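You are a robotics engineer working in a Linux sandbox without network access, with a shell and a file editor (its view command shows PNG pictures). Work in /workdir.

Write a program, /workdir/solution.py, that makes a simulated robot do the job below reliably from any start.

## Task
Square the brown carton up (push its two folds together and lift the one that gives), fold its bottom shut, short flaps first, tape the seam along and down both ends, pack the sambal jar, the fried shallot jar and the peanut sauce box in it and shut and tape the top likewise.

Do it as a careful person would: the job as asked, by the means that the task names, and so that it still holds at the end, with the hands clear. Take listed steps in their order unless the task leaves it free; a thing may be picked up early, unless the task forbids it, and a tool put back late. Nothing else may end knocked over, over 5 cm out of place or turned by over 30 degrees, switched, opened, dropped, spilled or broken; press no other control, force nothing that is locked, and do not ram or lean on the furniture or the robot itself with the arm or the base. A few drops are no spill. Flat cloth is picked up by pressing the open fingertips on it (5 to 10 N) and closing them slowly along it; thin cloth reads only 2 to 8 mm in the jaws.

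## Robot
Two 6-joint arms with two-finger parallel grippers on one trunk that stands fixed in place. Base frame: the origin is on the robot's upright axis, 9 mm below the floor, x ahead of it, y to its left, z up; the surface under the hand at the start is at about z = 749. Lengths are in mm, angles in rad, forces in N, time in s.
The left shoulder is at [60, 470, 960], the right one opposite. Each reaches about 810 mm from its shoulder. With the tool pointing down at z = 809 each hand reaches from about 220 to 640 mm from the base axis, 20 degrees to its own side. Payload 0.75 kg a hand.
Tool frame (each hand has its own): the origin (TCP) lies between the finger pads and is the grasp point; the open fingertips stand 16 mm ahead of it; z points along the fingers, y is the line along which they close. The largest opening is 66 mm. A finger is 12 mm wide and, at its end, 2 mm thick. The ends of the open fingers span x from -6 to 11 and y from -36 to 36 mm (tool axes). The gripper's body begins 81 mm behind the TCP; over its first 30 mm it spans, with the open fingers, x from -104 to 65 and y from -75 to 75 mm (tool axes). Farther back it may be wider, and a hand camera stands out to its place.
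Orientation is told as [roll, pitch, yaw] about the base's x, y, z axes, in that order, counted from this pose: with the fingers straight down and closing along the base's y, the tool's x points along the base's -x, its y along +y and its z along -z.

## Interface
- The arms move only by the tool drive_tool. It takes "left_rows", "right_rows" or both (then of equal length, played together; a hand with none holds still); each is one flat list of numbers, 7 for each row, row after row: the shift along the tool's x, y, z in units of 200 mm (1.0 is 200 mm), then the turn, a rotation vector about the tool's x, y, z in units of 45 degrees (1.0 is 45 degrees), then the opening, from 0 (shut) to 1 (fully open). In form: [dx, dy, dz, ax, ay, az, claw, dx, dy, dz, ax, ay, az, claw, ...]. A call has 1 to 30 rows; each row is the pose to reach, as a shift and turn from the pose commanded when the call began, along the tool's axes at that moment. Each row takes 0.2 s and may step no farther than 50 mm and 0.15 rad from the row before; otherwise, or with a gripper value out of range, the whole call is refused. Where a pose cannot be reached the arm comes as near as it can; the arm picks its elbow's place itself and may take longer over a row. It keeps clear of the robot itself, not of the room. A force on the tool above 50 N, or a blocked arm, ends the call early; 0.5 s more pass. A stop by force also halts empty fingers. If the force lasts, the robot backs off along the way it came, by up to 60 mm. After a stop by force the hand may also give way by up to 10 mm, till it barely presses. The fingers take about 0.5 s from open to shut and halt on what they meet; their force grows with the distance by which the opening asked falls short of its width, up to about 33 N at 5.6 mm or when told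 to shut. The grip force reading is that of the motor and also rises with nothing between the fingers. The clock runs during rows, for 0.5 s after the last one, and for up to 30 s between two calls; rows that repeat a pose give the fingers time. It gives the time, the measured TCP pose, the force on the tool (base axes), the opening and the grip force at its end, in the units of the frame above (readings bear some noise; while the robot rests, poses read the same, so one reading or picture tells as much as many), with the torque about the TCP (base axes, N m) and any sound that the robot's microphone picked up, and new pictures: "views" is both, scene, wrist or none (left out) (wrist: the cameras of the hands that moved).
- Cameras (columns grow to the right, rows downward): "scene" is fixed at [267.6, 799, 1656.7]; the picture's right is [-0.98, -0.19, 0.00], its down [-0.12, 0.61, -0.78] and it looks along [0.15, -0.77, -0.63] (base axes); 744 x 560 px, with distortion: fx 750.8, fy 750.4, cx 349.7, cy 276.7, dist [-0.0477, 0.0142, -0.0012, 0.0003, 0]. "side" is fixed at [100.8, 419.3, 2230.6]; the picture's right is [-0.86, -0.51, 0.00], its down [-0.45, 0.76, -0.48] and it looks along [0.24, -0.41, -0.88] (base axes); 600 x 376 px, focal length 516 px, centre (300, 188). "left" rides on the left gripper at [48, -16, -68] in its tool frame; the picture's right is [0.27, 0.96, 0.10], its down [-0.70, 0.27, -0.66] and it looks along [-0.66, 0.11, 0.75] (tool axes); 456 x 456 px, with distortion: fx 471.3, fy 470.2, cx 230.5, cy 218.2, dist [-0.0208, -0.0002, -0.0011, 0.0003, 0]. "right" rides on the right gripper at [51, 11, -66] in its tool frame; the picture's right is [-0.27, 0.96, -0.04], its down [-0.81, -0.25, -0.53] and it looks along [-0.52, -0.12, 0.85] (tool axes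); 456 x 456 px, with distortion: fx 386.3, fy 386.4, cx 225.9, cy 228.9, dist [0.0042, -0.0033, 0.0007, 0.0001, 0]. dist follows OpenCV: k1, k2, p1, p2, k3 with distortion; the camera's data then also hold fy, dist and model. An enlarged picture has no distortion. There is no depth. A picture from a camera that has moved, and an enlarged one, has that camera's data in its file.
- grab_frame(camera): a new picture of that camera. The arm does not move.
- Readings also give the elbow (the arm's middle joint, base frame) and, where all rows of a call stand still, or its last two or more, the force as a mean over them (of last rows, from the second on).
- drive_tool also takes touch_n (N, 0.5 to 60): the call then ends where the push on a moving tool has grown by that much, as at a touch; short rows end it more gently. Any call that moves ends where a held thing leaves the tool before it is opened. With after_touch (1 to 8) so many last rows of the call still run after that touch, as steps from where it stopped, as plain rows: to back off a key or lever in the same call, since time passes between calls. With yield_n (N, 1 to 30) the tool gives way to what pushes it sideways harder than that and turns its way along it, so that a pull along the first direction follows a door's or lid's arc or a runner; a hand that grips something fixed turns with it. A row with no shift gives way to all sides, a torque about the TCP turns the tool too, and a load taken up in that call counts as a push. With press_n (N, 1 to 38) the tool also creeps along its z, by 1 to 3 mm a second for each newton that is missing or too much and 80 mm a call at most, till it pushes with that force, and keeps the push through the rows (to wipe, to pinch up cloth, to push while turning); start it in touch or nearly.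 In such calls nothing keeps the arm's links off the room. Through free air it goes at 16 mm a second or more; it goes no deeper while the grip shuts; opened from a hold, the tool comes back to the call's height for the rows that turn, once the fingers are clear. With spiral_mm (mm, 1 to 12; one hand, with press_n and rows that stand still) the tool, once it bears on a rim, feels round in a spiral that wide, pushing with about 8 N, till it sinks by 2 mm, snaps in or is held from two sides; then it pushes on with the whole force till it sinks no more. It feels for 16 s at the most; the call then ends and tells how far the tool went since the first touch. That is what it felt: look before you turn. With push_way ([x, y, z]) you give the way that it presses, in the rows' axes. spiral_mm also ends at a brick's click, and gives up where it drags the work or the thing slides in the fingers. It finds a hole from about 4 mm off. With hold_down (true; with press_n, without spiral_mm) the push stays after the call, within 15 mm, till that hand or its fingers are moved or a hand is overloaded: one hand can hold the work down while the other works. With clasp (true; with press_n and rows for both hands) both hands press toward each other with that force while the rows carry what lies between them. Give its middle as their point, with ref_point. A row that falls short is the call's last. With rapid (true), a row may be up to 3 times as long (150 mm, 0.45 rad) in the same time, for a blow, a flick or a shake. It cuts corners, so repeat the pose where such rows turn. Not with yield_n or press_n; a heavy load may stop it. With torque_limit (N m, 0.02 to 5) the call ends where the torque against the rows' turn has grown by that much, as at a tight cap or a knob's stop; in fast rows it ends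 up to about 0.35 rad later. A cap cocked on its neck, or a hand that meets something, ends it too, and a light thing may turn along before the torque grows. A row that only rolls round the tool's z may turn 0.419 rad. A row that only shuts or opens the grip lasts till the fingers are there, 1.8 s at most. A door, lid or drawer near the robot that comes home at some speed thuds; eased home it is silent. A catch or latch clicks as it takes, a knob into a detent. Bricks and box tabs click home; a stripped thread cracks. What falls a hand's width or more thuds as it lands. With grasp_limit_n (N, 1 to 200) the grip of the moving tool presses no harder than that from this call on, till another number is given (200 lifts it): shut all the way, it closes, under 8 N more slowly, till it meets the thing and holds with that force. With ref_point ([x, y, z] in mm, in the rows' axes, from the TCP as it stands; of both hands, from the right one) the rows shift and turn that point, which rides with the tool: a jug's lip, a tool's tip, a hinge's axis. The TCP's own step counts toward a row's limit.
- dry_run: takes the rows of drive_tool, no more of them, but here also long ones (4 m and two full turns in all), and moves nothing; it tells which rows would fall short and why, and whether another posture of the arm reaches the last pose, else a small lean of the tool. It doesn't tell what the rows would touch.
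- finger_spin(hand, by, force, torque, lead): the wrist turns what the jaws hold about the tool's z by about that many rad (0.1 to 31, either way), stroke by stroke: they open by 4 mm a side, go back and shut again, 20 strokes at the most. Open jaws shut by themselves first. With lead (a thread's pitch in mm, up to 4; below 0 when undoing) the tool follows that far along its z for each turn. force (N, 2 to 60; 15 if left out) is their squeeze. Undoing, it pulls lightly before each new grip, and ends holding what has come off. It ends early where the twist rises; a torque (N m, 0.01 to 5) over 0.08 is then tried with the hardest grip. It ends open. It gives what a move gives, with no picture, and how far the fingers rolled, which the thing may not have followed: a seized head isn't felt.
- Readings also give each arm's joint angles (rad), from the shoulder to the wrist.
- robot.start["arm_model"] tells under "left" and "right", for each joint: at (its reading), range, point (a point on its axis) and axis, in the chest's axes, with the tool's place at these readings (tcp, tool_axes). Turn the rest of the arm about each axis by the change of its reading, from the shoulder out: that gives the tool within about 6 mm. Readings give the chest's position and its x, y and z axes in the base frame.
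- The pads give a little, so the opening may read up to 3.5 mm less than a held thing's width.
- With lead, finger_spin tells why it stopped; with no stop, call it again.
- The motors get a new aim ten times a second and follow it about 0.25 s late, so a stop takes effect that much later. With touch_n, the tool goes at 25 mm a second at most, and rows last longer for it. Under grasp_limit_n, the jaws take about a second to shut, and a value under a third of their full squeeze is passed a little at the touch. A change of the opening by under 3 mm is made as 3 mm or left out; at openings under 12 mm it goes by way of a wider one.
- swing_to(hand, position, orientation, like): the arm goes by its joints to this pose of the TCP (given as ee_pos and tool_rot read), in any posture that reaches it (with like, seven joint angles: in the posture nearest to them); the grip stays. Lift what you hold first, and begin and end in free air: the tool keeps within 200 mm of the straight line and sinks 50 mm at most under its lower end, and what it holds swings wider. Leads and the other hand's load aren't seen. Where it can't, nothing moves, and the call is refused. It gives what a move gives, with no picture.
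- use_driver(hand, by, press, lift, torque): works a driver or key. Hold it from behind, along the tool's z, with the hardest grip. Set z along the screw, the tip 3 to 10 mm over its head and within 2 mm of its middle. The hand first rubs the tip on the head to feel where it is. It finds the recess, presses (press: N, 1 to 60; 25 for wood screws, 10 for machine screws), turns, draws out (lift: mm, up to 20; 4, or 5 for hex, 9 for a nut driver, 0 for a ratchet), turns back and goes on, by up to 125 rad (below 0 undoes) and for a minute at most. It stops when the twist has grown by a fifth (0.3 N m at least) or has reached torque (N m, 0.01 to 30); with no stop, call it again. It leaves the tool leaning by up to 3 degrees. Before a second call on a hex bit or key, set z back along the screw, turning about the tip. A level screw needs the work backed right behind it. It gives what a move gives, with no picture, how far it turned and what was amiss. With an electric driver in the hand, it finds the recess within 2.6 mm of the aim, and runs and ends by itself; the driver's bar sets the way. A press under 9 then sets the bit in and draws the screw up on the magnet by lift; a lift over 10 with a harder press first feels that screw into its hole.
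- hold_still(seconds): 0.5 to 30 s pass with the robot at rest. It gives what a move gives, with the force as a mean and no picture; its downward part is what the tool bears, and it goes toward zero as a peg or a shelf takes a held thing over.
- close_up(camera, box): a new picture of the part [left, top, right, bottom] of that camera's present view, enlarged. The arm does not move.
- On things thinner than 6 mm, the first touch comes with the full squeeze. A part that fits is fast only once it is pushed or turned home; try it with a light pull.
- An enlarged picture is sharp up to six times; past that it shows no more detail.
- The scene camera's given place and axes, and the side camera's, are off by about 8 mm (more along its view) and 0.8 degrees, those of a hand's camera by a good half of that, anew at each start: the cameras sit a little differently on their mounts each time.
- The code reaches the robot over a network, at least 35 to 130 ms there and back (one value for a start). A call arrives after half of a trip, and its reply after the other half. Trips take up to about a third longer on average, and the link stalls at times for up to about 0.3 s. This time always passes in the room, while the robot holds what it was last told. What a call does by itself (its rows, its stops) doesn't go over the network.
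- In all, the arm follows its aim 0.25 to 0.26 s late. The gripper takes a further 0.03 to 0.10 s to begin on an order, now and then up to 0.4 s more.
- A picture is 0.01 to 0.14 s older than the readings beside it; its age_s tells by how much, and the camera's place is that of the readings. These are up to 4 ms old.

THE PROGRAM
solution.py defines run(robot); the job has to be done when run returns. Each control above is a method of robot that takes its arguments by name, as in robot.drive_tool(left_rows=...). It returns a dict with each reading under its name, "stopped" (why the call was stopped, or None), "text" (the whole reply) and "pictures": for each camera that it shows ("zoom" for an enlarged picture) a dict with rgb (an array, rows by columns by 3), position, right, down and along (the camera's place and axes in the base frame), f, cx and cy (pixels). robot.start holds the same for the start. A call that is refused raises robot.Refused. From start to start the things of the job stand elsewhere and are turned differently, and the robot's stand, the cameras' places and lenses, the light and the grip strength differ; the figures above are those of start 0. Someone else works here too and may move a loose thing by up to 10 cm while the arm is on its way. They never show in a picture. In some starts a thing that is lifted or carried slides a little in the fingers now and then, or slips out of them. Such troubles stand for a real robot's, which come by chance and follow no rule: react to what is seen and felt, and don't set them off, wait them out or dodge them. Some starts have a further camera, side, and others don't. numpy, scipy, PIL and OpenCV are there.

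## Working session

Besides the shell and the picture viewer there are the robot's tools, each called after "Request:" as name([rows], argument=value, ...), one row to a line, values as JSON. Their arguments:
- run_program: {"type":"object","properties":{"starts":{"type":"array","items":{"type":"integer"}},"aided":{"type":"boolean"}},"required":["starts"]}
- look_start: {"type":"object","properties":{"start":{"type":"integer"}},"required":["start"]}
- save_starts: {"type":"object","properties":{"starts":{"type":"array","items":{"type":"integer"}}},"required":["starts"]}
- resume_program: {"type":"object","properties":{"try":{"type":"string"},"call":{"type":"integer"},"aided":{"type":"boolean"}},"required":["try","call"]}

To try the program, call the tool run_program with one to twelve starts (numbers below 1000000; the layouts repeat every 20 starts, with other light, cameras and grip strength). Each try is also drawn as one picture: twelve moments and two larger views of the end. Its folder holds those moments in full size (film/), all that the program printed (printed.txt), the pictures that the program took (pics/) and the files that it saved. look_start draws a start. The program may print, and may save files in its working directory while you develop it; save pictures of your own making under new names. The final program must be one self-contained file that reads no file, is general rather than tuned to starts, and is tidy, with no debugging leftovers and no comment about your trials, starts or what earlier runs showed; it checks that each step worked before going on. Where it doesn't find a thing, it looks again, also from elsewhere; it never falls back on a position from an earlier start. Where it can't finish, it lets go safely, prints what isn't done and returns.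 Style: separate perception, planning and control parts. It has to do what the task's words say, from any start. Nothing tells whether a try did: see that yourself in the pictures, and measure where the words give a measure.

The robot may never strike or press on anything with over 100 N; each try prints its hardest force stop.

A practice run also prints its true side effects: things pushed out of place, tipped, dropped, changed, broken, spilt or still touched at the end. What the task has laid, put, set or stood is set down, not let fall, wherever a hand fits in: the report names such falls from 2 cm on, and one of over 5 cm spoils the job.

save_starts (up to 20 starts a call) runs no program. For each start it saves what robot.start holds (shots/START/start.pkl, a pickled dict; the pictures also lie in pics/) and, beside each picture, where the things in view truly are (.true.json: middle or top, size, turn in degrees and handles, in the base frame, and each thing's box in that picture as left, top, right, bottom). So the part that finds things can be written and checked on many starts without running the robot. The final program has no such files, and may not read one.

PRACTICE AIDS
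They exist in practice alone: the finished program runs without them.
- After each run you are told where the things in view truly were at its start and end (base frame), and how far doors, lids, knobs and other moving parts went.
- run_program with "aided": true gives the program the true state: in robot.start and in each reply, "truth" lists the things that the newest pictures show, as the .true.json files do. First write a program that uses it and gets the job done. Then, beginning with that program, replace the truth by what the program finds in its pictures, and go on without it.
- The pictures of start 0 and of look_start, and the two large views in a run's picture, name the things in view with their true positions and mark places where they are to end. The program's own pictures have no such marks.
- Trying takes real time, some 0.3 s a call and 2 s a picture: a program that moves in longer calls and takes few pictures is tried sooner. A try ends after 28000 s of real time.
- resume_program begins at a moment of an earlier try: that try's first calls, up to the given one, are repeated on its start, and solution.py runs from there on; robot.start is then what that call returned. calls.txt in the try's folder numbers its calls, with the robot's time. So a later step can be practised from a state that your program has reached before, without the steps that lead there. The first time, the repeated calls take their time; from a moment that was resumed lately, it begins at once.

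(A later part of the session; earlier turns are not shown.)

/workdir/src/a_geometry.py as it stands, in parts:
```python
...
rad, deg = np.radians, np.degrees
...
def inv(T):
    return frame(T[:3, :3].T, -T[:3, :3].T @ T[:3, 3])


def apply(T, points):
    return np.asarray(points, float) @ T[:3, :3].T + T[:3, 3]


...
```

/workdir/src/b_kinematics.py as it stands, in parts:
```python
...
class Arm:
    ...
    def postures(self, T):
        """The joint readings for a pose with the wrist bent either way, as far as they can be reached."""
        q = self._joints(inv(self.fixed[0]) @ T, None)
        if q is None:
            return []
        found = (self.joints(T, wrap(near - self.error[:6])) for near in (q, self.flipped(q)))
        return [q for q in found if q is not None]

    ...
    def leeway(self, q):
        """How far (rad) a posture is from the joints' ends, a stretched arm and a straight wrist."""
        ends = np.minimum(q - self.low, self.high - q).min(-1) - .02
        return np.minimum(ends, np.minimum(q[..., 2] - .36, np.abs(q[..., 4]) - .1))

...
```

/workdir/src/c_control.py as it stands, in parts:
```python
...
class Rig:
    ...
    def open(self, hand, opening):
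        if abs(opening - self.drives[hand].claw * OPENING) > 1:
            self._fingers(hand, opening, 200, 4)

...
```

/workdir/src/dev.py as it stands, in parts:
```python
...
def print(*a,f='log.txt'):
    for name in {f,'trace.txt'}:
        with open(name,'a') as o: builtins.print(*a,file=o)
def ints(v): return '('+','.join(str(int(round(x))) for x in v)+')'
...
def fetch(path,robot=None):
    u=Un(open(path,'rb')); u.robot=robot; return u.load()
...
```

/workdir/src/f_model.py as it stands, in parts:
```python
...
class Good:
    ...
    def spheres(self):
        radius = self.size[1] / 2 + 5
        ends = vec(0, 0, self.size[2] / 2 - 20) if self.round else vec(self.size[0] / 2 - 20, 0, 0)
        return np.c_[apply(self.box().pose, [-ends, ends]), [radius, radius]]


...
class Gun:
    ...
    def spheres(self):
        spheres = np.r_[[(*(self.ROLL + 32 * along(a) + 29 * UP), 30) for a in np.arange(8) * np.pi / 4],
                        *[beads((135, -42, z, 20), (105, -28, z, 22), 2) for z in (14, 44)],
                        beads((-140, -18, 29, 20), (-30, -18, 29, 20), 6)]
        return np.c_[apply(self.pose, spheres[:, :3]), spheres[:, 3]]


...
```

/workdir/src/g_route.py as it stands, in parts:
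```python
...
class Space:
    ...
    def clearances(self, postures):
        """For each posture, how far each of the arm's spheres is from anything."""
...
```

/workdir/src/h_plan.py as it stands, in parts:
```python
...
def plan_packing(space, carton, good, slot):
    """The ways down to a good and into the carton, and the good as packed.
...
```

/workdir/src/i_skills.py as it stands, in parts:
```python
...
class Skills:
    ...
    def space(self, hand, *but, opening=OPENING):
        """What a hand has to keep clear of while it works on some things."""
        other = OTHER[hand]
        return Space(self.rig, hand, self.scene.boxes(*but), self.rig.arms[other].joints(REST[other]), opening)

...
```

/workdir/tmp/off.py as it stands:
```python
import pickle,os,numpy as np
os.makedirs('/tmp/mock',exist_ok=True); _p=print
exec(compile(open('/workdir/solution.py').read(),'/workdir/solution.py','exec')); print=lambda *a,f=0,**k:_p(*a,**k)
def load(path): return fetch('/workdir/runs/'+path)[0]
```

```bash
cd /workdir && cat src/d_vision.py src/e_calib.py; cat old/e4.py
```

```text
# ======================================================================================
# Perception: pictures, edges and model fitting
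# ======================================================================================

COLOUR_AXES = np.array([[.33, .33, .33], [1.2, -1.2, 0], [.6, .6, -1.2]], np.float32)


def camera_pose(picture):
    U, _, V = np.linalg.svd(np.c_[picture["right"], picture["down"], picture["along"]])
    return frame(U @ V, picture["position"])


def sample(image, pixels, mode=cv2.INTER_LINEAR):
    """An image's values at pixels given in an array of any shape; zero outside it."""
    flat = np.asarray(pixels, np.float32).reshape(-1, 2)
    grid = np.resize(flat, (len(flat) // 1024 + 1, 1024, 2))
    values = cv2.remap(image, grid, None, mode).reshape((-1,) + image.shape[2:])
    return values[:len(flat)].reshape(np.shape(pixels)[:-1] + image.shape[2:])


class View:
    """A picture with its camera's lens and pose, and a mask of what the robot leaves clear."""

    def __init__(self, picture, camera, joints=None):
        self.camera, self.joints = camera, joints
        self.rgb = np.ascontiguousarray(picture["rgb"])
        self.focal = vec(picture["f"], picture.get("fy", picture["f"]))
        self.centre = vec(picture["cx"], picture["cy"]) - .5
        self.dist = np.array(picture.get("dist", np.zeros(5)), float)
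        self.told = self.pose = camera_pose(picture)
        self.colour = cv2.GaussianBlur(self.rgb.astype(np.float32) @ COLOUR_AXES.T, (0, 0), .6)
        self.set_clear(np.ones(self.rgb.shape[:2], np.uint8))

    def set_clear(self, clear):
        self.room = cv2.distanceTransform(np.pad(clear, 1), cv2.DIST_L2, 3)[1:-1, 1:-1].copy()

    @property
    def eye(self):
        return self.pose[:3, 3]

    def depth(self, points):
        return (points - self.eye) @ self.pose[:3, 2]

    def pixel_size(self, points):
        return np.maximum(self.depth(points), 1) / self.focal[0]

    def project(self, points):
        d = (points - self.eye) @ self.pose[:3, :3]
        x, y = np.moveaxis(d[..., :2] / np.maximum(d[..., 2:], 1), -1, 0)
        k1, k2, p1, p2, _ = self.dist
        r = x * x + y * y
        near, grow = r < 1, 1 + k1 * np.minimum(r, 1) + k2 * np.minimum(r, 1) ** 2
        return self.centre + self.focal * np.stack([x * grow + near * (2 * p1 * x * y + p2 * (r + 2 * x * x)),
                                                    y * grow + near * (2 * p2 * x * y + p1 * (r + 2 * y * y))], -1)

    def rays(self, pixels):
        flat = (np.reshape(pixels, (-1, 1, 2)) - self.centre) / self.focal
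        flat = cv2.undistortPoints(flat, np.eye(3), self.dist).reshape(-1, 2)
        return unit(np.c_[flat, np.ones(len(flat))] @ self.pose[:3, :3].T).reshape(np.shape(pixels)[:-1] + (3,))

    def on_level(self, pixels, z):
        rays = self.rays(pixels)
        return self.eye + rays * (z - self.eye[2]) / np.minimum(rays[..., 2:], -1e-3)

    def shows(self, points, margin=2.):
        return (sample(self.room, self.project(points)) > margin) & (self.depth(points) > 20)

    def outline(self, points, tangents):
        """Pixels of edge points, and unit normals of the edges there."""
        pixels = self.project(points)
        return pixels, unit(self.project(points + tangents) - pixels)[..., ::-1] * [1, -1]

    def cover(self, mask, centres, radii):
        """Blank in a mask the hull of some spheres."""
        front = self.depth(centres) > 12
        if front.any():
            ring = np.array([self.pose[:3, :3] @ along(a) for a in np.arange(8) * np.pi / 4])
            pixels = self.project(centres[front, None] + radii[front, None, None] * ring).reshape(-1, 2)
            cv2.fillConvexPoly(mask, cv2.convexHull(np.clip(pixels, -8000, 8000).astype(np.int32)), 0)


class Cameras:
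    """Takes pictures and gives them their calibrated poses."""

    def __init__(self, rig, start):
        self.rig = rig
        pictures = start["pictures"]
        self.wide = {name: View(pictures[name], name) for name in ("scene", "side") if name in pictures}
        self.fix = {name: np.zeros(6) for name in self.wide}
        self.lens = {h: View(pictures[h], h) for h in HANDS}
        self.on_tool = {h: inv(rig.arms[h].read_pose(start)) @ self.lens[h].told for h in HANDS}

    def mount(self, hand):
        told, error = self.on_tool[hand], self.rig.arms[hand].mount
        return frame(error[:3, :3] @ told[:3, :3], told[:3, 3] + error[:3, 3])

    def place(self, view):
        """Set a view's pose by the calibration as it stands."""
        if view.camera in HANDS:
            view.pose = self.rig.arms[view.camera].tool(view.joints) @ self.mount(view.camera)
        else:
            view.pose = view.told @ nudge(self.fix[view.camera])
        return view

    def _view(self, picture, camera, margin):
        view = View(picture, camera)
        if camera in HANDS:
            view.joints = self.rig.arms[camera].ideal_joints(view.told @ inv(self.on_tool[camera]),
                                                             self.rig.joints(camera))
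        return self.mask_robot(self.place(view), margin)

    def mask_robot(self, view, margin=2.):
        clear = np.ones(view.rgb.shape[:2], np.uint8)
        for hand, arm in self.rig.arms.items():
            frames = arm.links(self.rig.joints(hand))
            parts = arm.parts(self.rig.opening(hand))
            for link, spheres in parts[-2:] if hand == view.camera else parts:
                view.cover(clear, apply(frames[link], spheres[:, :3]), spheres[:, 3] + margin)
        view.set_clear(clear)
        return view

    def take(self, camera, margin=2.):
        return self._view(self.rig.robot.grab_frame(camera=camera)["pictures"][camera], camera, margin)

    def enlarge(self, camera, point, radius):
        """An enlarged picture of a fixed camera round a point."""
        wide = self.place(self.wide[camera])
        size = vec(*wide.rgb.shape[1::-1])
        half = size / size[1] * np.clip(radius / wide.pixel_size(point), size[1] / 12, size[1] / 2)
        middle = np.clip(wide.project(point), half, size - half)
        box = [int(v) for v in (*(middle - half), *(middle + half))]
        return self._view(self.rig.robot.close_up(camera=camera, box=box)["pictures"]["zoom"], camera, 3.)


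def solve(residuals, start, scale, softness, mean=None, rounds=2, trust=.5):
    """Robust least squares with a prior (mean, scale) on the unknowns; gives them and their spread."""
    mean = start if mean is None else mean
    z, eye = (start - mean) / scale, np.eye(len(start))
    for _ in range(rounds):
        r = residuals(mean + z * scale)
        J = np.array([(residuals(mean + (z + 1e-3 * e) * scale) - r) / 1e-3 for e in eye]).T
        step = 0 * z
        for _ in range(12):
            weight = trust / (1 + ((r + J @ step) / softness) ** 2)
            H = J.T @ (J * weight[:, None]) + eye
            step = np.linalg.solve(H, -J.T @ (weight * r) - z)
        z = z + step
    residuals(mean + z * scale)
    return mean + z * scale, np.sqrt(np.diag(np.linalg.inv(H))) * scale


class Edges:
    """The picture's edges that lie nearest to a model's edge points, within a reach (pixels).

    With innermost, the first strong edge from the model's inside outward is taken instead.
    """

    def __init__(self, view, points, tangents, reach, visible=True, innermost=False, weakest=2.5):
        self.view = view
        pixels, normals = view.outline(points, tangents)
        self.shown = view.shows(points, reach + 1) & visible
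        pixels, normals = pixels[self.shown], normals[self.shown]
        offsets = np.arange(-reach - 1, reach + 1.01, .5)
        across = pixels[:, None] + offsets[:, None] * normals[:, None]
        profile = np.mean([sample(view.colour, across + t * normals[:, None, ::-1] * [1, -1], cv2.INTER_CUBIC)
                           for t in (-3, -1.5, 0, 1.5, 3)], 0)
        slope = norm(profile[:, 2:] - profile[:, :-2])
        before, here, after, offsets = slope[:, :-2], slope[:, 1:-1], slope[:, 2:], offsets[2:-2]
        floor = np.maximum(weakest, (.4 if innermost else .15) * here.max(1, keepdims=True))
        peak = (here >= before) & (here > after) & (here > floor)
        best = (peak if innermost else peak * np.sqrt(here) * np.exp(-2 * (offsets / reach) ** 2)).argmax(1)
        a, b, c = (v[np.arange(len(best)), best] for v in (before, here, after))
        offset = offsets[best] + .25 * (a - c) / np.minimum(a - 2 * b + c, -1e-6)
        found = peak.any(1)
        self.index = np.flatnonzero(self.shown)[found]
        self.normals = normals[found]
        self.pixels = (pixels + normals * offset[:, None])[found]

    def misses(self, points):
        return ((self.view.project(points[self.index]) - self.pixels) * self.normals).sum(1)

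    def hits(self, points, within=1.):
        return int((np.abs(self.misses(points)) < within).sum())


class Plan:
    """A level grid of square cells, into which views are redrawn as seen from above."""

    def __init__(self, middle, half, cell):
        self.cell = cell
        xs, ys = (np.arange(-h, h, cell) for h in half)
        self.points = np.stack(np.broadcast_arrays(xs[None], ys[:, None], 0.), -1) + middle

    def draw(self, view, image):
        return sample(image, view.project(self.points))

    def edge_field(self, view, blur):
        """Edge directions (as doubled angles, of length up to one) in the cells."""
        soften = np.clip(.4 * self.cell / view.pixel_size(self.points.mean((0, 1))), .5, 4)
        colour = np.log(view.rgb.astype(np.float32) + 25) @ COLOUR_AXES.T
        colour = self.draw(view, cv2.GaussianBlur(colour, (0, 0), soften))
        turned = ((cv2.Sobel(colour, -1, 1, 0) + 1j * cv2.Sobel(colour, -1, 0, 1)) ** 2).sum(2) / 16
        size = np.abs(turned) + 1e-9
        shown = cv2.erode(view.shows(self.points).astype(np.uint8), np.ones((3, 3)))
        turned = turned / size * np.clip((np.sqrt(size) - .02) / .08, 0, 1) * shown
        return cv2.GaussianBlur(np.dstack([turned.real, turned.imag]).astype(np.float32), (0, 0), blur / self.cell)

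    def match(self, image, pattern, yaws, scales=(1.,)):
        """Best (score, pose, scale) of a pattern: a function of yaw that gives points and their weights."""
        best = (-np.inf, None, None)
        for yaw, scale in itertools.product(yaws, scales):
            points, weights = pattern(yaw)
            cells = np.round(points[:, :2] * scale / self.cell).astype(int)
            half = np.abs(cells).max(0)
            kernel = np.zeros((2 * half[1] + 1, 2 * half[0] + 1, image.shape[2]), np.float32)
            np.add.at(kernel, (cells[:, 1] + half[1], cells[:, 0] + half[0]), weights)
            score = sum(cv2.filter2D(image[..., c], -1, kernel[..., c], borderType=cv2.BORDER_CONSTANT)
                        for c in range(image.shape[2]))
            row, column = np.unravel_index(score.argmax(), score.shape)
            if score[row, column] / len(points) > best[0]:
                best = (score[row, column] / len(points), planar(*self.points[row, column], yaw), scale)
        return best


def segments(lines, spacing):
    """Points and tangents along straight lines."""
    points, tangents = [], []
    for a, b in np.asarray(lines, float):
        count = max(1, int(norm(b - a) / spacing))
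        points.append(a + (b - a) * ((np.arange(count) + .5) / count)[:, None])
        tangents.append(np.tile(unit(b - a), (count, 1)))
    return np.concatenate(points), np.concatenate(tangents)


def edge_pattern(points, tangents):
    def pattern(yaw):
        doubled = 2 * (np.arctan2(tangents[:, 1], tangents[:, 0]) + yaw + np.pi / 2)
        return apply(spin(2, yaw), points), np.c_[np.cos(doubled), np.sin(doubled)]
    return pattern


# ======================================================================================
# Perception: the flat carton, and calibration of arms and cameras on it
# ======================================================================================

class Blank:
    """The flat carton's upper outline. Its frame lies on the table under its middle, with x
    from the short panel's fold to the long panel's."""

    TOP, HALF = 12., vec(170.5, 119.3)
    OFFSET, SKEW = 70., rad(88)      # from the middle of the wall underneath; the short walls' lean

    def __init__(self):
        def short(x, y):
            return x, y, 7.2 + .035 * (x + 170)

        def long(x, y):
            return x, y, self.TOP

        lines = [(short(-170.3, -42), short(-170.3, 42)), (long(170.5, 46), long(170.5, -46))]
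        for corners in ([short(-167.2, 46), short(-167.2, 115.3), short(-32.8, 115.3), short(-32.8, 48)],
                        [long(-27.3, 50), long(-27.3, 119.3), long(167.2, 119.3), long(167.2, 50)]):
            mirrored = [(x, -y, z) for x, y, z in corners[::-1]]
            lines += [*itertools.pairwise(corners), *itertools.pairwise(mirrored)]
        self.points, self.tangents = segments(lines, 6)

    def edges(self, view, pose, reach):
        return Edges(view, apply(pose, self.points), self.tangents @ pose[:3, :3].T, reach, innermost=True)

    def agreement(self, view, pose):
        """How many outline points lie on edges of a view, and what share of those shown."""
        edges = self.edges(view, pose, 2.5)
        hits = edges.hits(apply(pose, self.points))
        return hits, hits / max(1, edges.shown.sum())

    def search(self, view, middle, half, yaws, scales, blur):
        """Pixels of the outline's best match in a view, with the pose that it has there."""
        plan = Plan(middle + self.TOP * UP, half, 4.)
        _, pose, scale = plan.match(plan.edge_field(view, blur), edge_pattern(self.points, self.tangents), yaws, scales)
        pose = shift(-self.TOP * UP) @ pose
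        return view.project(apply(pose, self.points * [scale, scale, 1])), pose

    def sight(self, view, pose, doubt):
        """Shift and turn a view until the carton at this pose lies on its edges; tells whether it does."""
        told, points, error = view.pose, apply(pose, self.points), np.zeros(6)

        def moved(v):
            view.pose = told @ nudge(v)
            return view

        for span, blur in ((12, 6), (4, 3.5)):
            pixels, _ = self.search(view, pose[:3, 3], (340, 340), heading(pose[:, 0]) + rad(np.linspace(-span, span, 9)),
                                    (.94, .97, 1., 1.03, 1.06), blur)
            error, _ = solve(lambda v: (moved(v).project(points) - pixels).ravel(), error, doubt, 30,
                             mean=np.zeros(6), rounds=3, trust=.005)
        for reach in (10, 7, 5, 3):
            edges = self.edges(view, pose, reach)
            error, _ = solve(lambda v: moved(v) and edges.misses(points), error, doubt, reach / 6, mean=np.zeros(6))
        hits, share = self.agreement(view, pose)
        return hits > 70 and share > .6 and np.abs(error / doubt).max() < 4.5


BLANK = Blank()
FIXED_DOUBT = vec(8, 8, 14, .014, .014, .014)
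HAND_DOUBT = vec(10, 10, 10, .06, .06, .06)


def find_blank(view, table):
    """Rough pose of the flat carton anywhere before the robot, or None."""
    told = view.pose
    _, pose = BLANK.search(view, vec(450, -150, table), (420, 640), rad(np.arange(0, 360, 3)), (1.,), 5)
    seen = BLANK.sight(view, pose, HAND_DOUBT)
    view.pose = told
    return pose if seen else None


def calibrate(cameras, views, pose, pose_doubt=vec(25, 25, 15, .05)):
    """Fit the errors of both arms and of the fixed cameras, and the flat carton's pose, to views of it.

    Gives that pose and the views that agree with the result.
    """
    arms, fixed = cameras.rig.arms, list(cameras.fix)
    scales = [pose_doubt, *[Arm.ERROR_SCALE] * 2, *[FIXED_DOUBT] * len(fixed)]
    scale, cuts = np.concatenate(scales), np.cumsum([len(s) for s in scales])[:-1]

    def adopt(unknowns):
        change, *errors = np.split(unknowns, cuts)
        for hand, error in zip(HANDS, errors):
            arms[hand].set_error(error)
        cameras.fix.update(zip(fixed, errors[2:]))
        return pose @ planar(*change)

    def fit(unknowns, found, softness):
        def misses(v):
            points = apply(adopt(v), BLANK.points)
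            return np.concatenate([cameras.place(e.view) and e.misses(points) for e in found])
        return solve(misses, unknowns, scale, softness, mean=0 * scale)[0]

    unknowns, good = 0 * scale, []
    for _ in range(3):
        now = adopt(unknowns)
        good = [v for v in views if cameras.place(v) in good or BLANK.sight(v, now, HAND_DOUBT)]
        if not good:
            break
        found = [BLANK.edges(v, now, 3) for v in good]
        for softness in (20, 3, .7):
            unknowns = fit(unknowns, found, softness)
        good = [v for v in views if BLANK.agreement(cameras.place(v), adopt(unknowns))[1] > .5]
        if len(good) == len(views):
            break
    if good:
        unknowns = fit(unknowns, [BLANK.edges(v, adopt(unknowns), 2.5) for v in good], .4)
    return adopt(unknowns), good

def run(robot):
    robot=Tap(robot); rig=Rig(robot); cams=Cameras(rig,robot.start); t0=time.time()
    unknown=[Box.spanning((150,-1200,0),(1500,900,850)),Box.spanning((620,-800,0),(1500,400,1040)),Box.spanning((700,-1200,0),(1500,900,2040))]
    home={h:rig.arms[h].joints(frame(TOOL_DOWN,(300,s*640,1060))) for h,s in zip(HANDS,(1,-1))}
    def go(h,q): rig.play({h:Space(rig,h,unknown).route(rig.drives[h].goal,q)},220)
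    for h in HANDS: go(h,home[h]); arms(rig,h)
    views=[cams.take(c) for c in cams.wide]
    poses=[find_blank(v,741) for v in views]; tb=true_blank(robot.truth)
    for p in poses: print('found',None if p is None else (p[:3,3]-tb[:3,3],deg(heading(p[:,0])-heading(tb[:,0]))),time.time()-t0)
    pose=[p for p in poses if p is not None][0]
    views=[cams.enlarge(c,pose[:3,3],260) for c in cams.wide]
    for h in HANDS:
        vp=viewpoints(cams,Space(rig,h,unknown),pose[:3,3],(330,560),60,steepest=-.55); print(h,len(vp),time.time()-t0)
        for q in most_varied(vp,7,home[h]):
            go(h,q); arms(rig,h); views.append(cams.take(h,6))
        n=robot.n; rig.settle(h); print('settle',robot.n-n); arms(rig,h)
        go(h,home[h])
    print(time.time()-t0)
    pose,good=calibrate(cams,views,pose); print(time.time()-t0,len(good),len(views))
    print('pose',pose[:3,3]-tb[:3,3],deg(heading(pose[:,0])-heading(tb[:,0])))
    for h in HANDS: e=rig.arms[h].error; print(h,deg(e[:6]),e[6:9],deg(e[9:12]),e[12:15],deg(e[15:18]),e[18:20],deg(e[20:]))
    print([(v.camera,*np.round(BLANK.agreement(cams.place(v),pose),2).tolist()) for v in views])
    for i,v in enumerate(views): save_view(v,f'v{i:02}',[apply(pose,BLANK.points)])
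```

```bash
cd /workdir && cat runs/051_start11/log.txt | cut -c1-220; ls runs/051_start11; grep -n "^\[\(26[2-9]\|2[7-9][0-9]\|3[01][0-9]\)\]" runs/051_start11/trace.txt | cut -d: -f2- | cut -c1-200 | sed -n 8,60p
```

```text
calibrated 16 16 blank err [ 0.1 -0.5 -0.3]
57-98 set_goods_aside 88s C(401,-71,821) y-68 t90 s88 f(0,0,0,0) samb(439,441,785)t0 shal(341,442,785)t0 sauc(502,331,768)t0 tape(522,-502,777)t0
98-98 set_gun_aside 0s C(401,-71,821) y-68 t90 s88 f(0,0,0,0) samb(439,441,785)t0 shal(341,442,785)t0 sauc(502,331,768)t0 tape(522,-502,777)t0
98-138 fetch_carton 59s C(415,-48,821) y-74 t90 s88 f(0,0,0,0) 
138-171 square_up 86s C(412,-46,821) y-74 t90 s-2 f(0,0,0,0) 
171-193 turn_bottom_up 48s C(420,15,867) y-88 t0 s0 f(0,0,0,0) 
193-241 fold 124s C(423,16,867) y-92 t0 s2 f(88,52,88,52) 
241-262 to_taping 42s C(420,-55,867) y-63 t0 s0 f(87,51,87,51) 
  !! 301 ['heard: snap, rip']
  !! 310 ['heard: snap, rip, snap']
262-325 tape 172s C(421,-54,867) y-61 t0 s0 f(90,90,90,90) samb(439,441,785)t0 shal(341,442,785)t0 sauc(502,331,768)t0 tape(524,-504,777)t0
325-344 turn_upright 57s C(421,16,797) y-88 t0 s0 f(0,1,0,0) 
344-372 open_up 61s C(418,15,797) y-88 t0 s0 f(0,0,0,-61) 
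372-373 pack FAILED Trouble('the peanut sauce box cannot be set down where it should') [('pack', 1831), ('carry', 1474)] C(419,15,797) y-88 t0 s0 f(0,0,0,-61)
calib.pkl
calls.txt
fail.pkl
film
film.png
log.txt
pics
printed.txt
see055_survey.pkl
see060_good.pkl
see073_good.pkl
see088_good.pkl
see101_check.pkl
see111_carton.pkl
see117_check.pkl
see126_carton.pkl
see129_check.pkl
see138_carton.pkl
see144_check.pkl
see171_carton.pkl
see181_check.pkl
see193_carton.pkl
see199_check.pkl
see241_carton.pkl
see250_check.pkl
see262_carton.pkl
see266_gun.pkl
see272_check.pkl
see325_carton.pkl
see331_check.pkl
see344_carton.pkl
see353_check.pkl
see372_carton.pkl
solution.py
state138.pkl
state171.pkl
state193.pkl
state241.pkl
state262.pkl
state325.pkl
state344.pkl
state372.pkl
state57.pkl
state98.pkl
trace.txt
[271] tape_s:1716 C(420,-55,867) y-63 t0 s0 f(87,51,87,51) |l e(0,0,0) p(0,0,0) o66 rigid(400,-45,-9) true(400,-42,-4) tw(-1,0) 
[273] tape_s:1719 C(420,-55,867) y-63 t0 s0 f(90,90,90,90) |l e(-2,1,0) p(0,0,-14) o64 rigid(400,-45,-9) true(400,-42,-5) tw(-1,0) 
[274] tape_s:1722 C(420,-55,867) y-63 t0 s0 f(90,90,90,90) |r e(0,2,-2) p(0,0,0) o22 rigid(143,0,2) true(138,0,4) tw(-1,0) 
[275] tape_s:1723 C(420,-55,867) y-63 t0 s0 f(90,90,90,90) |r e(1,-1,-1) p(0,0,0) o22 rigid(146,0,3) true(142,-2,5) tw(-1,0) 
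[276] tape_s:1723 C(420,-55,867) y-63 t0 s0 f(90,90,90,90) |r e(-1,0,-1) p(0,0,0) o22 rigid(145,-1,3) true(140,0,6) tw(-1,0) 
[277] tape_s:1724 C(420,-55,867) y-63 t0 s0 f(90,90,90,90) |r e(0,-2,-3) p(0,0,0) o22 rigid(119,-2,1) true(115,-2,3) tw(-1,0) 
[278] tape_s:1725 C(420,-55,867) y-63 t0 s0 f(90,90,90,90) |r e(-3,1,-3) p(-2,4,0) o22 rigid(113,-3,1) true(114,-3,2) tw(1,0) rip
[279] tape_s:1726 C(420,-55,867) y-63 t0 s0 f(90,90,90,90) |r e(-4,3,-3) p(-2,4,1) o22 rigid(109,-4,24) true(116,-3,24) tw(3,0) rip
[280] tape_s:1727 C(420,-55,867) y-63 t0 s0 f(90,90,90,90) |r e(-8,9,4) p(-2,4,1) o22 rigid(99,-3,56) true(106,-2,57) tw(3,0) rip
[281] tape_s:1728 C(420,-55,867) y-63 t0 s0 f(90,90,90,90) |r e(-7,8,-5) p(-2,3,-2) o22 rigid(99,-5,56) true(106,-7,57) tw(3,-1) 
[282] tape_s:1729 C(420,-55,867) y-63 t0 s0 f(90,90,90,90) |r e(-2,2,-9) p(0,1,-5) o22 rigid(100,-6,55) true(107,-5,56) tw(3,0) 
[283] tape_s:1730 C(420,-55,867) y-63 t0 s0 f(90,90,90,90) |r e(9,-12,-19) p(0,0,-8) o23 rigid(103,-6,45) true(116,-7,45) tw(5,0) rip
[284] tape_s:1731 C(420,-55,867) y-63 t0 s0 f(90,90,90,90) |r e(1,0,-9) p(0,0,-8) o26 rigid(13,-3,55) true(61,1,62) tw(16,1) rip, rip
[285] tape_s:1732 C(418,-52,867) y-63 t0 s0 f(90,90,90,90) |l e(-1,1,-4) p(0,0,0) o66 rigid(14,-3,56) true(62,-1,62) tw(15,1) 
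[286] tape_s:1733 C(418,-52,867) y-63 t0 s0 f(90,90,90,90) |l e(0,1,-2) p(0,0,0) o0 rigid(14,-3,56) true(62,-1,62) tw(15,1) 
[287] tape_s:1733 C(418,-52,867) y-63 t0 s0 f(90,90,90,90) |l e(0,1,1) p(0,0,0) o0 rigid(14,-3,56) true(62,-1,62) tw(15,1) 
[288] tape_s:1734 C(418,-52,867) y-63 t0 s0 f(90,90,90,90) |l e(0,-1,-3) p(0,0,0) o0 rigid(14,-3,56) true(62,-1,62) tw(15,1) 
[289] tape_s:1734 C(418,-52,867) y-63 t0 s0 f(90,90,90,90) |l e(0,1,3) p(0,0,0) o0 rigid(14,-3,56) true(62,-1,62) tw(15,1) 
[290] tape_s:1734 C(418,-52,867) y-63 t0 s0 f(90,90,90,90) |l e(1,1,0) p(0,0,0) o0 rigid(14,-3,56) true(62,-1,62) tw(15,1) 
[291] tape_s:1734 C(418,-52,867) y-63 t0 s0 f(90,90,90,90) |l e(-1,0,2) p(0,0,0) o0 rigid(14,-3,56) true(62,-1,62) tw(15,1) 
[292] tape_s:1735 C(418,-52,867) y-63 t0 s0 f(90,90,90,90) |l e(-1,0,-1) p(0,0,0) o0 rigid(14,-3,56) true(62,-1,62) tw(15,1) 
[293] tape_s:1736 C(418,-52,867) y-63 t0 s0 f(90,90,90,90) |l e(-1,0,-4) p(0,0,-12) o0 rigid(14,-3,56) true(63,1,62) tw(16,1) 
[294] tape_s:1737 C(418,-52,867) y-63 t0 s0 f(90,90,90,90) |r e(2,0,-10) p(0,0,-8) o26 rigid(-36,0,54) true(11,3,61) tw(15,1) rip, rip
[295] tape_s:1738 C(418,-52,867) y-63 t0 s0 f(90,90,90,90) |r e(1,0,-13) p(0,0,-8) o26 rigid(-89,-1,52) true(-42,2,62) tw(15,1) rip, rip
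[296] tape_s:1739 C(418,-52,867) y-63 t0 s0 f(90,90,90,90) |r e(1,1,-8) p(0,0,-3) o25 rigid(-90,-1,56) true(-52,2,61) tw(12,1) 
[297] tape_s:1740 C(418,-52,867) y-63 t0 s0 f(90,90,90,90) |r e(1,0,-9) p(0,0,-3) o22 rigid(-96,0,57) true(-88,1,60) tw(2,0) 
[298] tape_s:1742 C(418,-52,867) y-63 t0 s0 f(90,90,90,90) |r e(1,0,-6) p(0,0,-2) o22 rigid(-103,-1,60) true(-98,2,61) tw(1,1) 
[299] tape_s:1742 C(418,-52,867) y-63 t0 s0 f(90,90,90,90) |r e(-2,0,-8) p(0,0,-1) o22 rigid(-113,-2,58) true(-110,0,54) tw(0,1) 
[300] tape_s:1742 C(418,-52,867) y-63 t0 s0 f(90,90,90,90) |r e(0,-1,-6) p(0,0,0) o22 rigid(-116,-1,57) true(-115,0,53) tw(0,1) 
[301] tape_s:1742 C(418,-52,867) y-63 t0 s0 f(90,90,90,90) |r e(-5,2,-1) p(0,-1,0) o22 rigid(-113,0,58) true(-111,2,54) tw(-1,1) snap, rip
[302] tape_s:1744 C(418,-52,867) y-63 t0 s0 f(90,90,90,90) |r e(-3,1,1) p(2,-3,0) o22 rigid(-110,1,60) true(-108,2,56) tw(0,1) 
[303] tape_s:1744 C(418,-52,867) y-63 t0 s0 f(90,90,90,90) |r e(-3,1,10) p(2,-4,0) o22 rigid(-109,2,61) true(-108,2,56) tw(-1,0) 
[304] tape_s:1744 C(418,-52,867) y-63 t0 s0 f(90,90,90,90) |r e(-3,2,17) p(2,-5,0) o22 rigid(-109,4,60) true(-108,3,56) tw(-1,0) 
[305] tape_s:1744 C(418,-52,867) y-63 t0 s0 f(90,90,90,90) |r e(-5,3,24) p(2,-5,0) o22 rigid(-110,6,59) true(-109,3,55) tw(-1,-1) 
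[306] tape_s:1744 C(418,-52,867) y-63 t0 s0 f(90,90,90,90) |r e(-8,5,29) p(2,-5,0) o22 rigid(-112,6,57) true(-108,4,56) tw(1,-1) 
[307] tape_s:1744 C(418,-52,867) y-63 t0 s0 f(90,90,90,90) |r e(-13,8,29) p(2,-5,0) o22 rigid(-117,4,48) true(-108,4,55) tw(3,0) 
[308] tape_s:1746 C(421,-54,867) y-61 t0 s0 f(90,90,90,90) |r e(-13,6,35) p(2,-4,0) o23 rigid(-120,6,50) true(-107,3,56) tw(4,-1) 
[309] tape_s:1746 C(421,-54,867) y-61 t0 s0 f(90,90,90,90) |r e(-6,1,43) p(2,-4,0) o22 rigid(-112,10,56) true(-110,3,55) tw(1,-2) 
[310] tape_s:1746 C(421,-53,867) y-61 t0 s0 f(90,90,90,90) |r e(6,-5,22) p(2,-4,0) o23 rigid(-100,11,34) true(-117,-4,25) tw(-5,-5) snap, rip, snap
[311] tape_s:1747 C(421,-53,867) y-61 t0 s0 f(90,90,90,90) |r e(4,-3,11) p(0,0,0) o22 rigid(-117,8,23) true(-119,-1,20) tw(0,-3) rip, snap
[312] tape_s:1748 C(421,-53,867) y-61 t0 s0 f(90,90,90,90) |r e(0,1,-6) p(0,0,0) o22 rigid(-142,3,124) true(-144,-8,122) tw(0,-3) 
[313] tape_s:1749 C(421,-54,867) y-61 t0 s0 f(90,90,90,90) |l e(-1,-1,-3) p(0,0,0) o0 rigid(-142,3,124) true(-144,-8,122) tw(0,-3) 
[314] tape_s:1750 C(421,-53,867) y-61 t0 s0 f(90,90,90,90) |l e(-1,-1,0) p(0,0,0) o0 rigid(-142,3,124) true(-144,-8,122) tw(0,-3) 
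[315] tape_s:1751 C(421,-53,867) y-61 t0 s0 f(90,90,90,90) |r e(0,-1,-1) p(0,0,0) o22 rigid(400,-63,-9) true(393,-55,-8) tw(-1,-3) 
[316] tape_s:1752 C(421,-53,867) y-61 t0 s0 f(90,90,90,90) |r e(-37,24,62) p(0,0,0) o22 rigid(480,-29,-4) true(474,-22,2) tw(0,-3) 
[317] tape_s:1752 C(421,-53,867) y-61 t0 s0 f(90,90,90,90) |r e(-1,-1,-1) p(0,0,0) o22 rigid(558,-32,-92) true(561,-30,-80) tw(-1,-3) 
[318] leave_:1686 C(421,-53,867) y-61 t0 s0 f(90,90,90,90) |r e(-1,-1,-1) p(0,0,0) o22 
[319] leave_:1686 C(421,-53,867) y-61 t0 s0 f(90,90,90,90) |r e(-2,-2,-1) p(0,0,0) o44 
```

```bash
cd /workdir && ls runs | tail -14; ls old; cut -c1-190 runs/045_start11/log.txt | tail -50; cat runs/051_start11/printed.txt | head; grep -n "snap" runs/04[0-6]_start11/log.txt | cut -c1-200
```

```text
038_start11
039_start11
040_start11
041_start11
042_start11
043_start11
044_start11
045_start11
046_start11
047_start11
048_start11
049_start11
050_start11
051_start11
base0.py
dev.py
e1.py
e10.py
e11.py
e12.py
e13.py
e14.py
e15.py
e16.py
e17.py
e18.py
e19.py
e2.py
e20.py
e21.py
e22.py
e23.py
e24.py
e25.py
e26.py
e27.py
e28.py
e29.py
e3.py
e30.py
e31.py
e32.py
e33.py
e34.py
e35.py
e4.py
e5.py
e6.py
e7.py
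e8.py
e9.py
lib1.py
lib2.py
lib3.py
lib4.py
logq.py
vis0.py
  !! 246 ['heard: rip, rip']
[248] (-100, 66, -55) (0, -3) true [-100.     1.2   60.9] rigid [-102.1    0.3   59.3] twist [1.3 0.2] C [-0.1 -0.2  0.1] None 22.0
      M 0.2
[249] (-108, 66, -55) (0, -2) true [-110.6    0.8   53.8] rigid [-110.    -0.5   55.6] twist [-0.2  0.4] C [-0.1 -0.2  0.1] None 21.8
      M 0.33
[250] (-116, 66, -55) (0, -1) true [-117.1    2.4   55.9] rigid [-116.3   -0.8   57.8] twist [-0.3  0.8] C [-0.1 -0.2  0.1] None 21.8
      M 0.3
[251] (-122, 62, -58) (0, 0) true [-122.8    4.1   54.1] rigid [-121.7    0.    55.8] twist [-0.2  1.1] C [-0.1 -0.2  0.1] None 21.8
      M 0.39
[252] (-116, 56, -60) (1, 0) true [-116.1    2.3   45.2] rigid [-114.2   -0.6   47.8] twist [-0.6  0.9] C [-0.1 -0.2  0.1] None 21.8
      M 0.38
[253] (-116, 54, -60) (2.0, 0) true [-117.6    1.2   43.1] rigid [-113.7   -0.4   48.3] twist [-1.6  0.4] C [-0.1 -0.2  0.1] None 21.8
      M 0.46
[254] (-116, 48, -60) (2.5, 0) true [-117.     3.2   39.3] rigid [-113.4   -0.2   44.7] twist [-1.6  0.8] C [-0.1 -0.2  0.1] None 21.8
      M 0.47
[255] (-116, 43, -60) (3.0, 0) true [-115.     2.7   35.2] rigid [-112.9   -0.3   39.2] twist [-1.   0.9] C [-0.1 -0.2  0.1] None 21.8
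      M 0.73
[256] (-116, 38, -60) (3.5, 0) true [-116.3    1.7   28.1] rigid [-110.8   -0.5   35.2] twist [-2.3  0.6] C [-0.1 -0.2  0.1] rip 21.8
      M 0.61
[257] (-116, 32, -60) (4.0, 0) true [-116.1    2.1   19.2] rigid [-110.1   -0.5   27.7] twist [-2.9  0.7] C [-0.1 -0.2  0.1] rip 22.0
      M 0.78
[258] (-116, 26, -60) (4.5, 0) true [-117.     3.7   12.8] rigid [-109.2    2.    23.2] twist [-3.5  0.4] C [-0.1 -0.2  0.1] None 22.0
      M 0.65
[259] (-116, 21, -60) (5.0, 0) true [-116.1    7.2    6.1] rigid [-106.6    3.1   19.7] twist [-4.7  1.1] C [-0.1 -0.2  0.1] rip 22.4
      M 0.68
[260] (-116, 16, -60) (5.5, 0) true [-117.7    7.2   -3.1] rigid [-104.     2.5   14.8] twist [-6.6  1.2] C [-0.1 -0.2  0.1] None 22.8
      M 0.69
[261] (-116, 10, -60) (6.0, 0) true [-116.5    7.    -9.1] rigid [-102.     3.5   10. ] twist [-7.   0.8] C [-0.1 -0.2  0.1] None 23.0
      M 0.83
[262] (-116, 10, -48) (5, 0) true [-116.4   11.8   -8.2] rigid [-94.9   8.5   9.7] twist [-8.3  0.8] C [-0.1 -0.2  0.1] None 23.4
      M 0.57
  !! 263 ['heard: snap']
[263] (-116, 10, -40) (5, 0) true [-120.6   13.9   -7.2] rigid [-95.1   7.2   9. ] twist [-9.1  1.7] C [-0.1 -0.2  0.1] snap 23.4
      M 0.66
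[264] (-116, 10, -32) (5, 0) true [-122.    13.2   -0.4] rigid [-96.3   8.   11.4] twist [-8.4  1.4] C [-0.1 -0.2  0.1] None 23.6
      M 0.37
[265] (-128, 10, -35) (0, 0) true [-152.9    3.1   -7.3] rigid [-126.1   -2.     6. ] twist [-8.8  1.5] C [-0.1 -0.2  0.1] None 23.6
      M 0.23
[279] end: C[417.5 -54.2 866.7] yaw -66 tilt 180 bb=90 fb=90 lb=90 rb=90 ft=1 lw=90 
STATE 279
runs/042_start11/log.txt:10:  !! 257 ['heard: snap']
runs/042_start11/log.txt:11:[257] (-116, 4, -40) (4, 0) true [-118.1    8.2   -6.7] rigid [-103.8    4.5    2.7] twist [-4.9  1. ] C [-0.1 -0.2  0.1] snap 22.4
runs/044_start11/log.txt:15:  !! 291 ['heard: snap']
runs/044_start11/log.txt:16:[291] (-116, 40, -52) (12, 0) true [-115.8   17.4    8.2] rigid [-80.9  10.6  42.9] twist [-14.7   1.7] C [-0.  -0.4  0. ] snap 25.2
runs/045_start11/log.txt:32:  !! 263 ['heard: snap']
runs/045_start11/log.txt:33:[263] (-116, 10, -40) (5, 0) true [-120.6   13.9   -7.2] rigid [-95.1   7.2   9. ] twist [-9.1  1.7] C [-0.1 -0.2  0.1] snap 23.4
```

```bash
cd /workdir && cat > tmp/showv.py <<'E'
exec(open('/workdir/tmp/off.py').read())
ims=[]
for p in sys.argv[1:]:
    d=fetch('/workdir/runs/'+p)
    for v in d['views']:
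        im=v.rgb[...,::-1]; ims.append(cv2.resize(im,(int(im.shape[1]*456/im.shape[0]),456)))
W=1700; rows=[[]]
for im in ims:
    if sum(i.shape[1] for i in rows[-1])+im.shape[1]>W: rows.append([])
    rows[-1].append(im)
rows=[np.hstack(r) for r in rows]; w=max(r.shape[1] for r in rows)
cv2.imwrite('/workdir/tmp/v.png',np.vstack([np.pad(r,((0,0),(0,w-r.shape[1]),(0,0))) for r in rows]))
E
python3 tmp/showv.py 051_start11/see325_carton.pkl 051_start11/see372_carton.pkl
```

```text
(no output)
```

View /workdir/tmp/v.png

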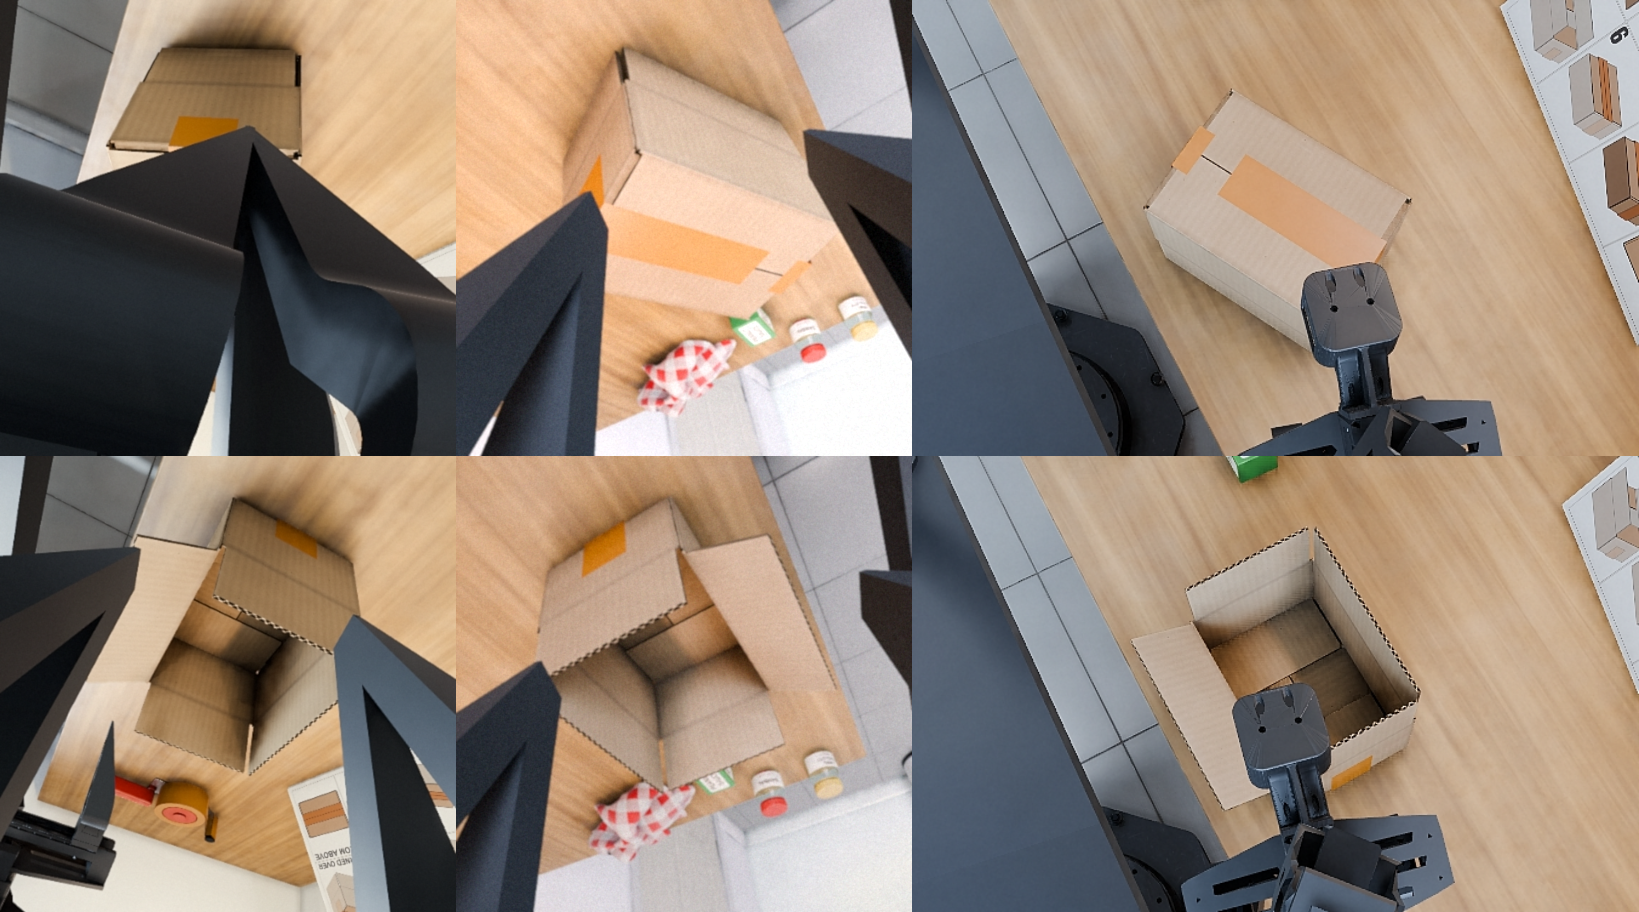

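```bash
cd /workdir
cat > tmp/t1.py <<'E'
exec(open('/workdir/tmp/off.py').read())
job=load('051_start11/state372.pkl'); sc=job.scene; sk=job.skills; carton=sc.carton
for good,slot in zip(sorted(sc.goods.values(), key=lambda g: g.round), (0, 1, -1)):
    sp=sk.space('left',good.name,opening=56)
    pick,put,there=plan_packing(sp,carton,good,slot); print(good.name,good.size,round(pick.rating,2),round(put.rating,2))
    for P in put.poses:
        qs=sp.arm.postures(P); o=''
        for q in qs:
            c=sp.clearances(q)[0]; k=c.argmin(); cen,rr=sp.arm.spheres(q,56)
            o+=f' q{ints(deg(q))} lee{sp.arm.leeway(q):.2f} clr{c.min():.1f} at tool{ints(apply(inv(P),cen[0,k]))} cart{ints(apply(inv(carton.pose),cen[0,k]))}'
        print('  ',ints(P[:3,3]),o)
    sc.goods[good.name]=there
E
python3 tmp/t1.py
```

```text
peanut sauce box [84. 50. 41.] 1 -inf
   (407,14,983) 
   (407,14,883)  q(-53,52,41,2,86,124) lee0.30 clr38.6 at tool(51,-11,-78) cart(-11,39,163)
   (407,14,848)  q(-53,53,46,2,81,124) lee0.27 clr17.1 at tool(51,-11,-78) cart(-11,39,128)
   (407,14,793)  q(-53,57,49,2,74,124) lee0.21 clr14.8 at tool(-98,11,-113) cart(11,-110,108)
fried shallot jar [53. 53. 74.] 1 1
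   (402,-25,1020)  q(-50,35,51,-17,70,40) lee0.53 clr67.6 at tool(469,-324,-202) cart(-468,-342,163) q(-50,35,51,163,-71,-140) lee0.20 clr67.6 at tool(469,-324,-202) cart(-468,-342,163)
   (402,-25,920)  q(-50,37,67,-21,54,47) lee0.55 clr44.6 at tool(12,40,-30) cart(14,22,142) q(-50,37,67,159,-55,-133) lee0.25 clr44.6 at tool(12,40,-30) cart(14,22,142)
   (403,-47,885)  q(-52,43,62,-21,51,46) lee0.45 clr26.0 at tool(-4,29,14) cart(72,11,77) q(-52,43,62,159,-53,-134) lee0.25 clr26.0 at tool(-4,29,14) cart(72,11,77)
   (403,-47,830)  q(-52,47,66,-23,45,50) lee0.37 clr4.1 at tool(12,-40,-30) cart(36,-58,52) q(-52,47,66,157,-46,-130) lee0.30 clr4.1 at tool(12,-40,-30) cart(36,-58,52)
sambal jar [53. 53. 74.] 1 0.84
   (399,59,1021)  q(-51,41,35,2,104,-144) lee0.25 clr67.6 at tool(-423,324,60) cart(-468,-342,163)
   (399,59,921)  q(-51,39,58,2,83,-144) lee0.52 clr44.6 at tool(-7,34,-5) cart(-52,-52,128)
   (398,81,886)  q(-50,36,69,2,74,-142) lee0.55 clr12.9 at tool(-13,42,-36) cart(-80,-60,124)
   (398,81,831)  q(-50,40,73,2,66,-142) lee0.50 clr5.0 at tool(-18,44,-50) cart(-85,-62,83)
```

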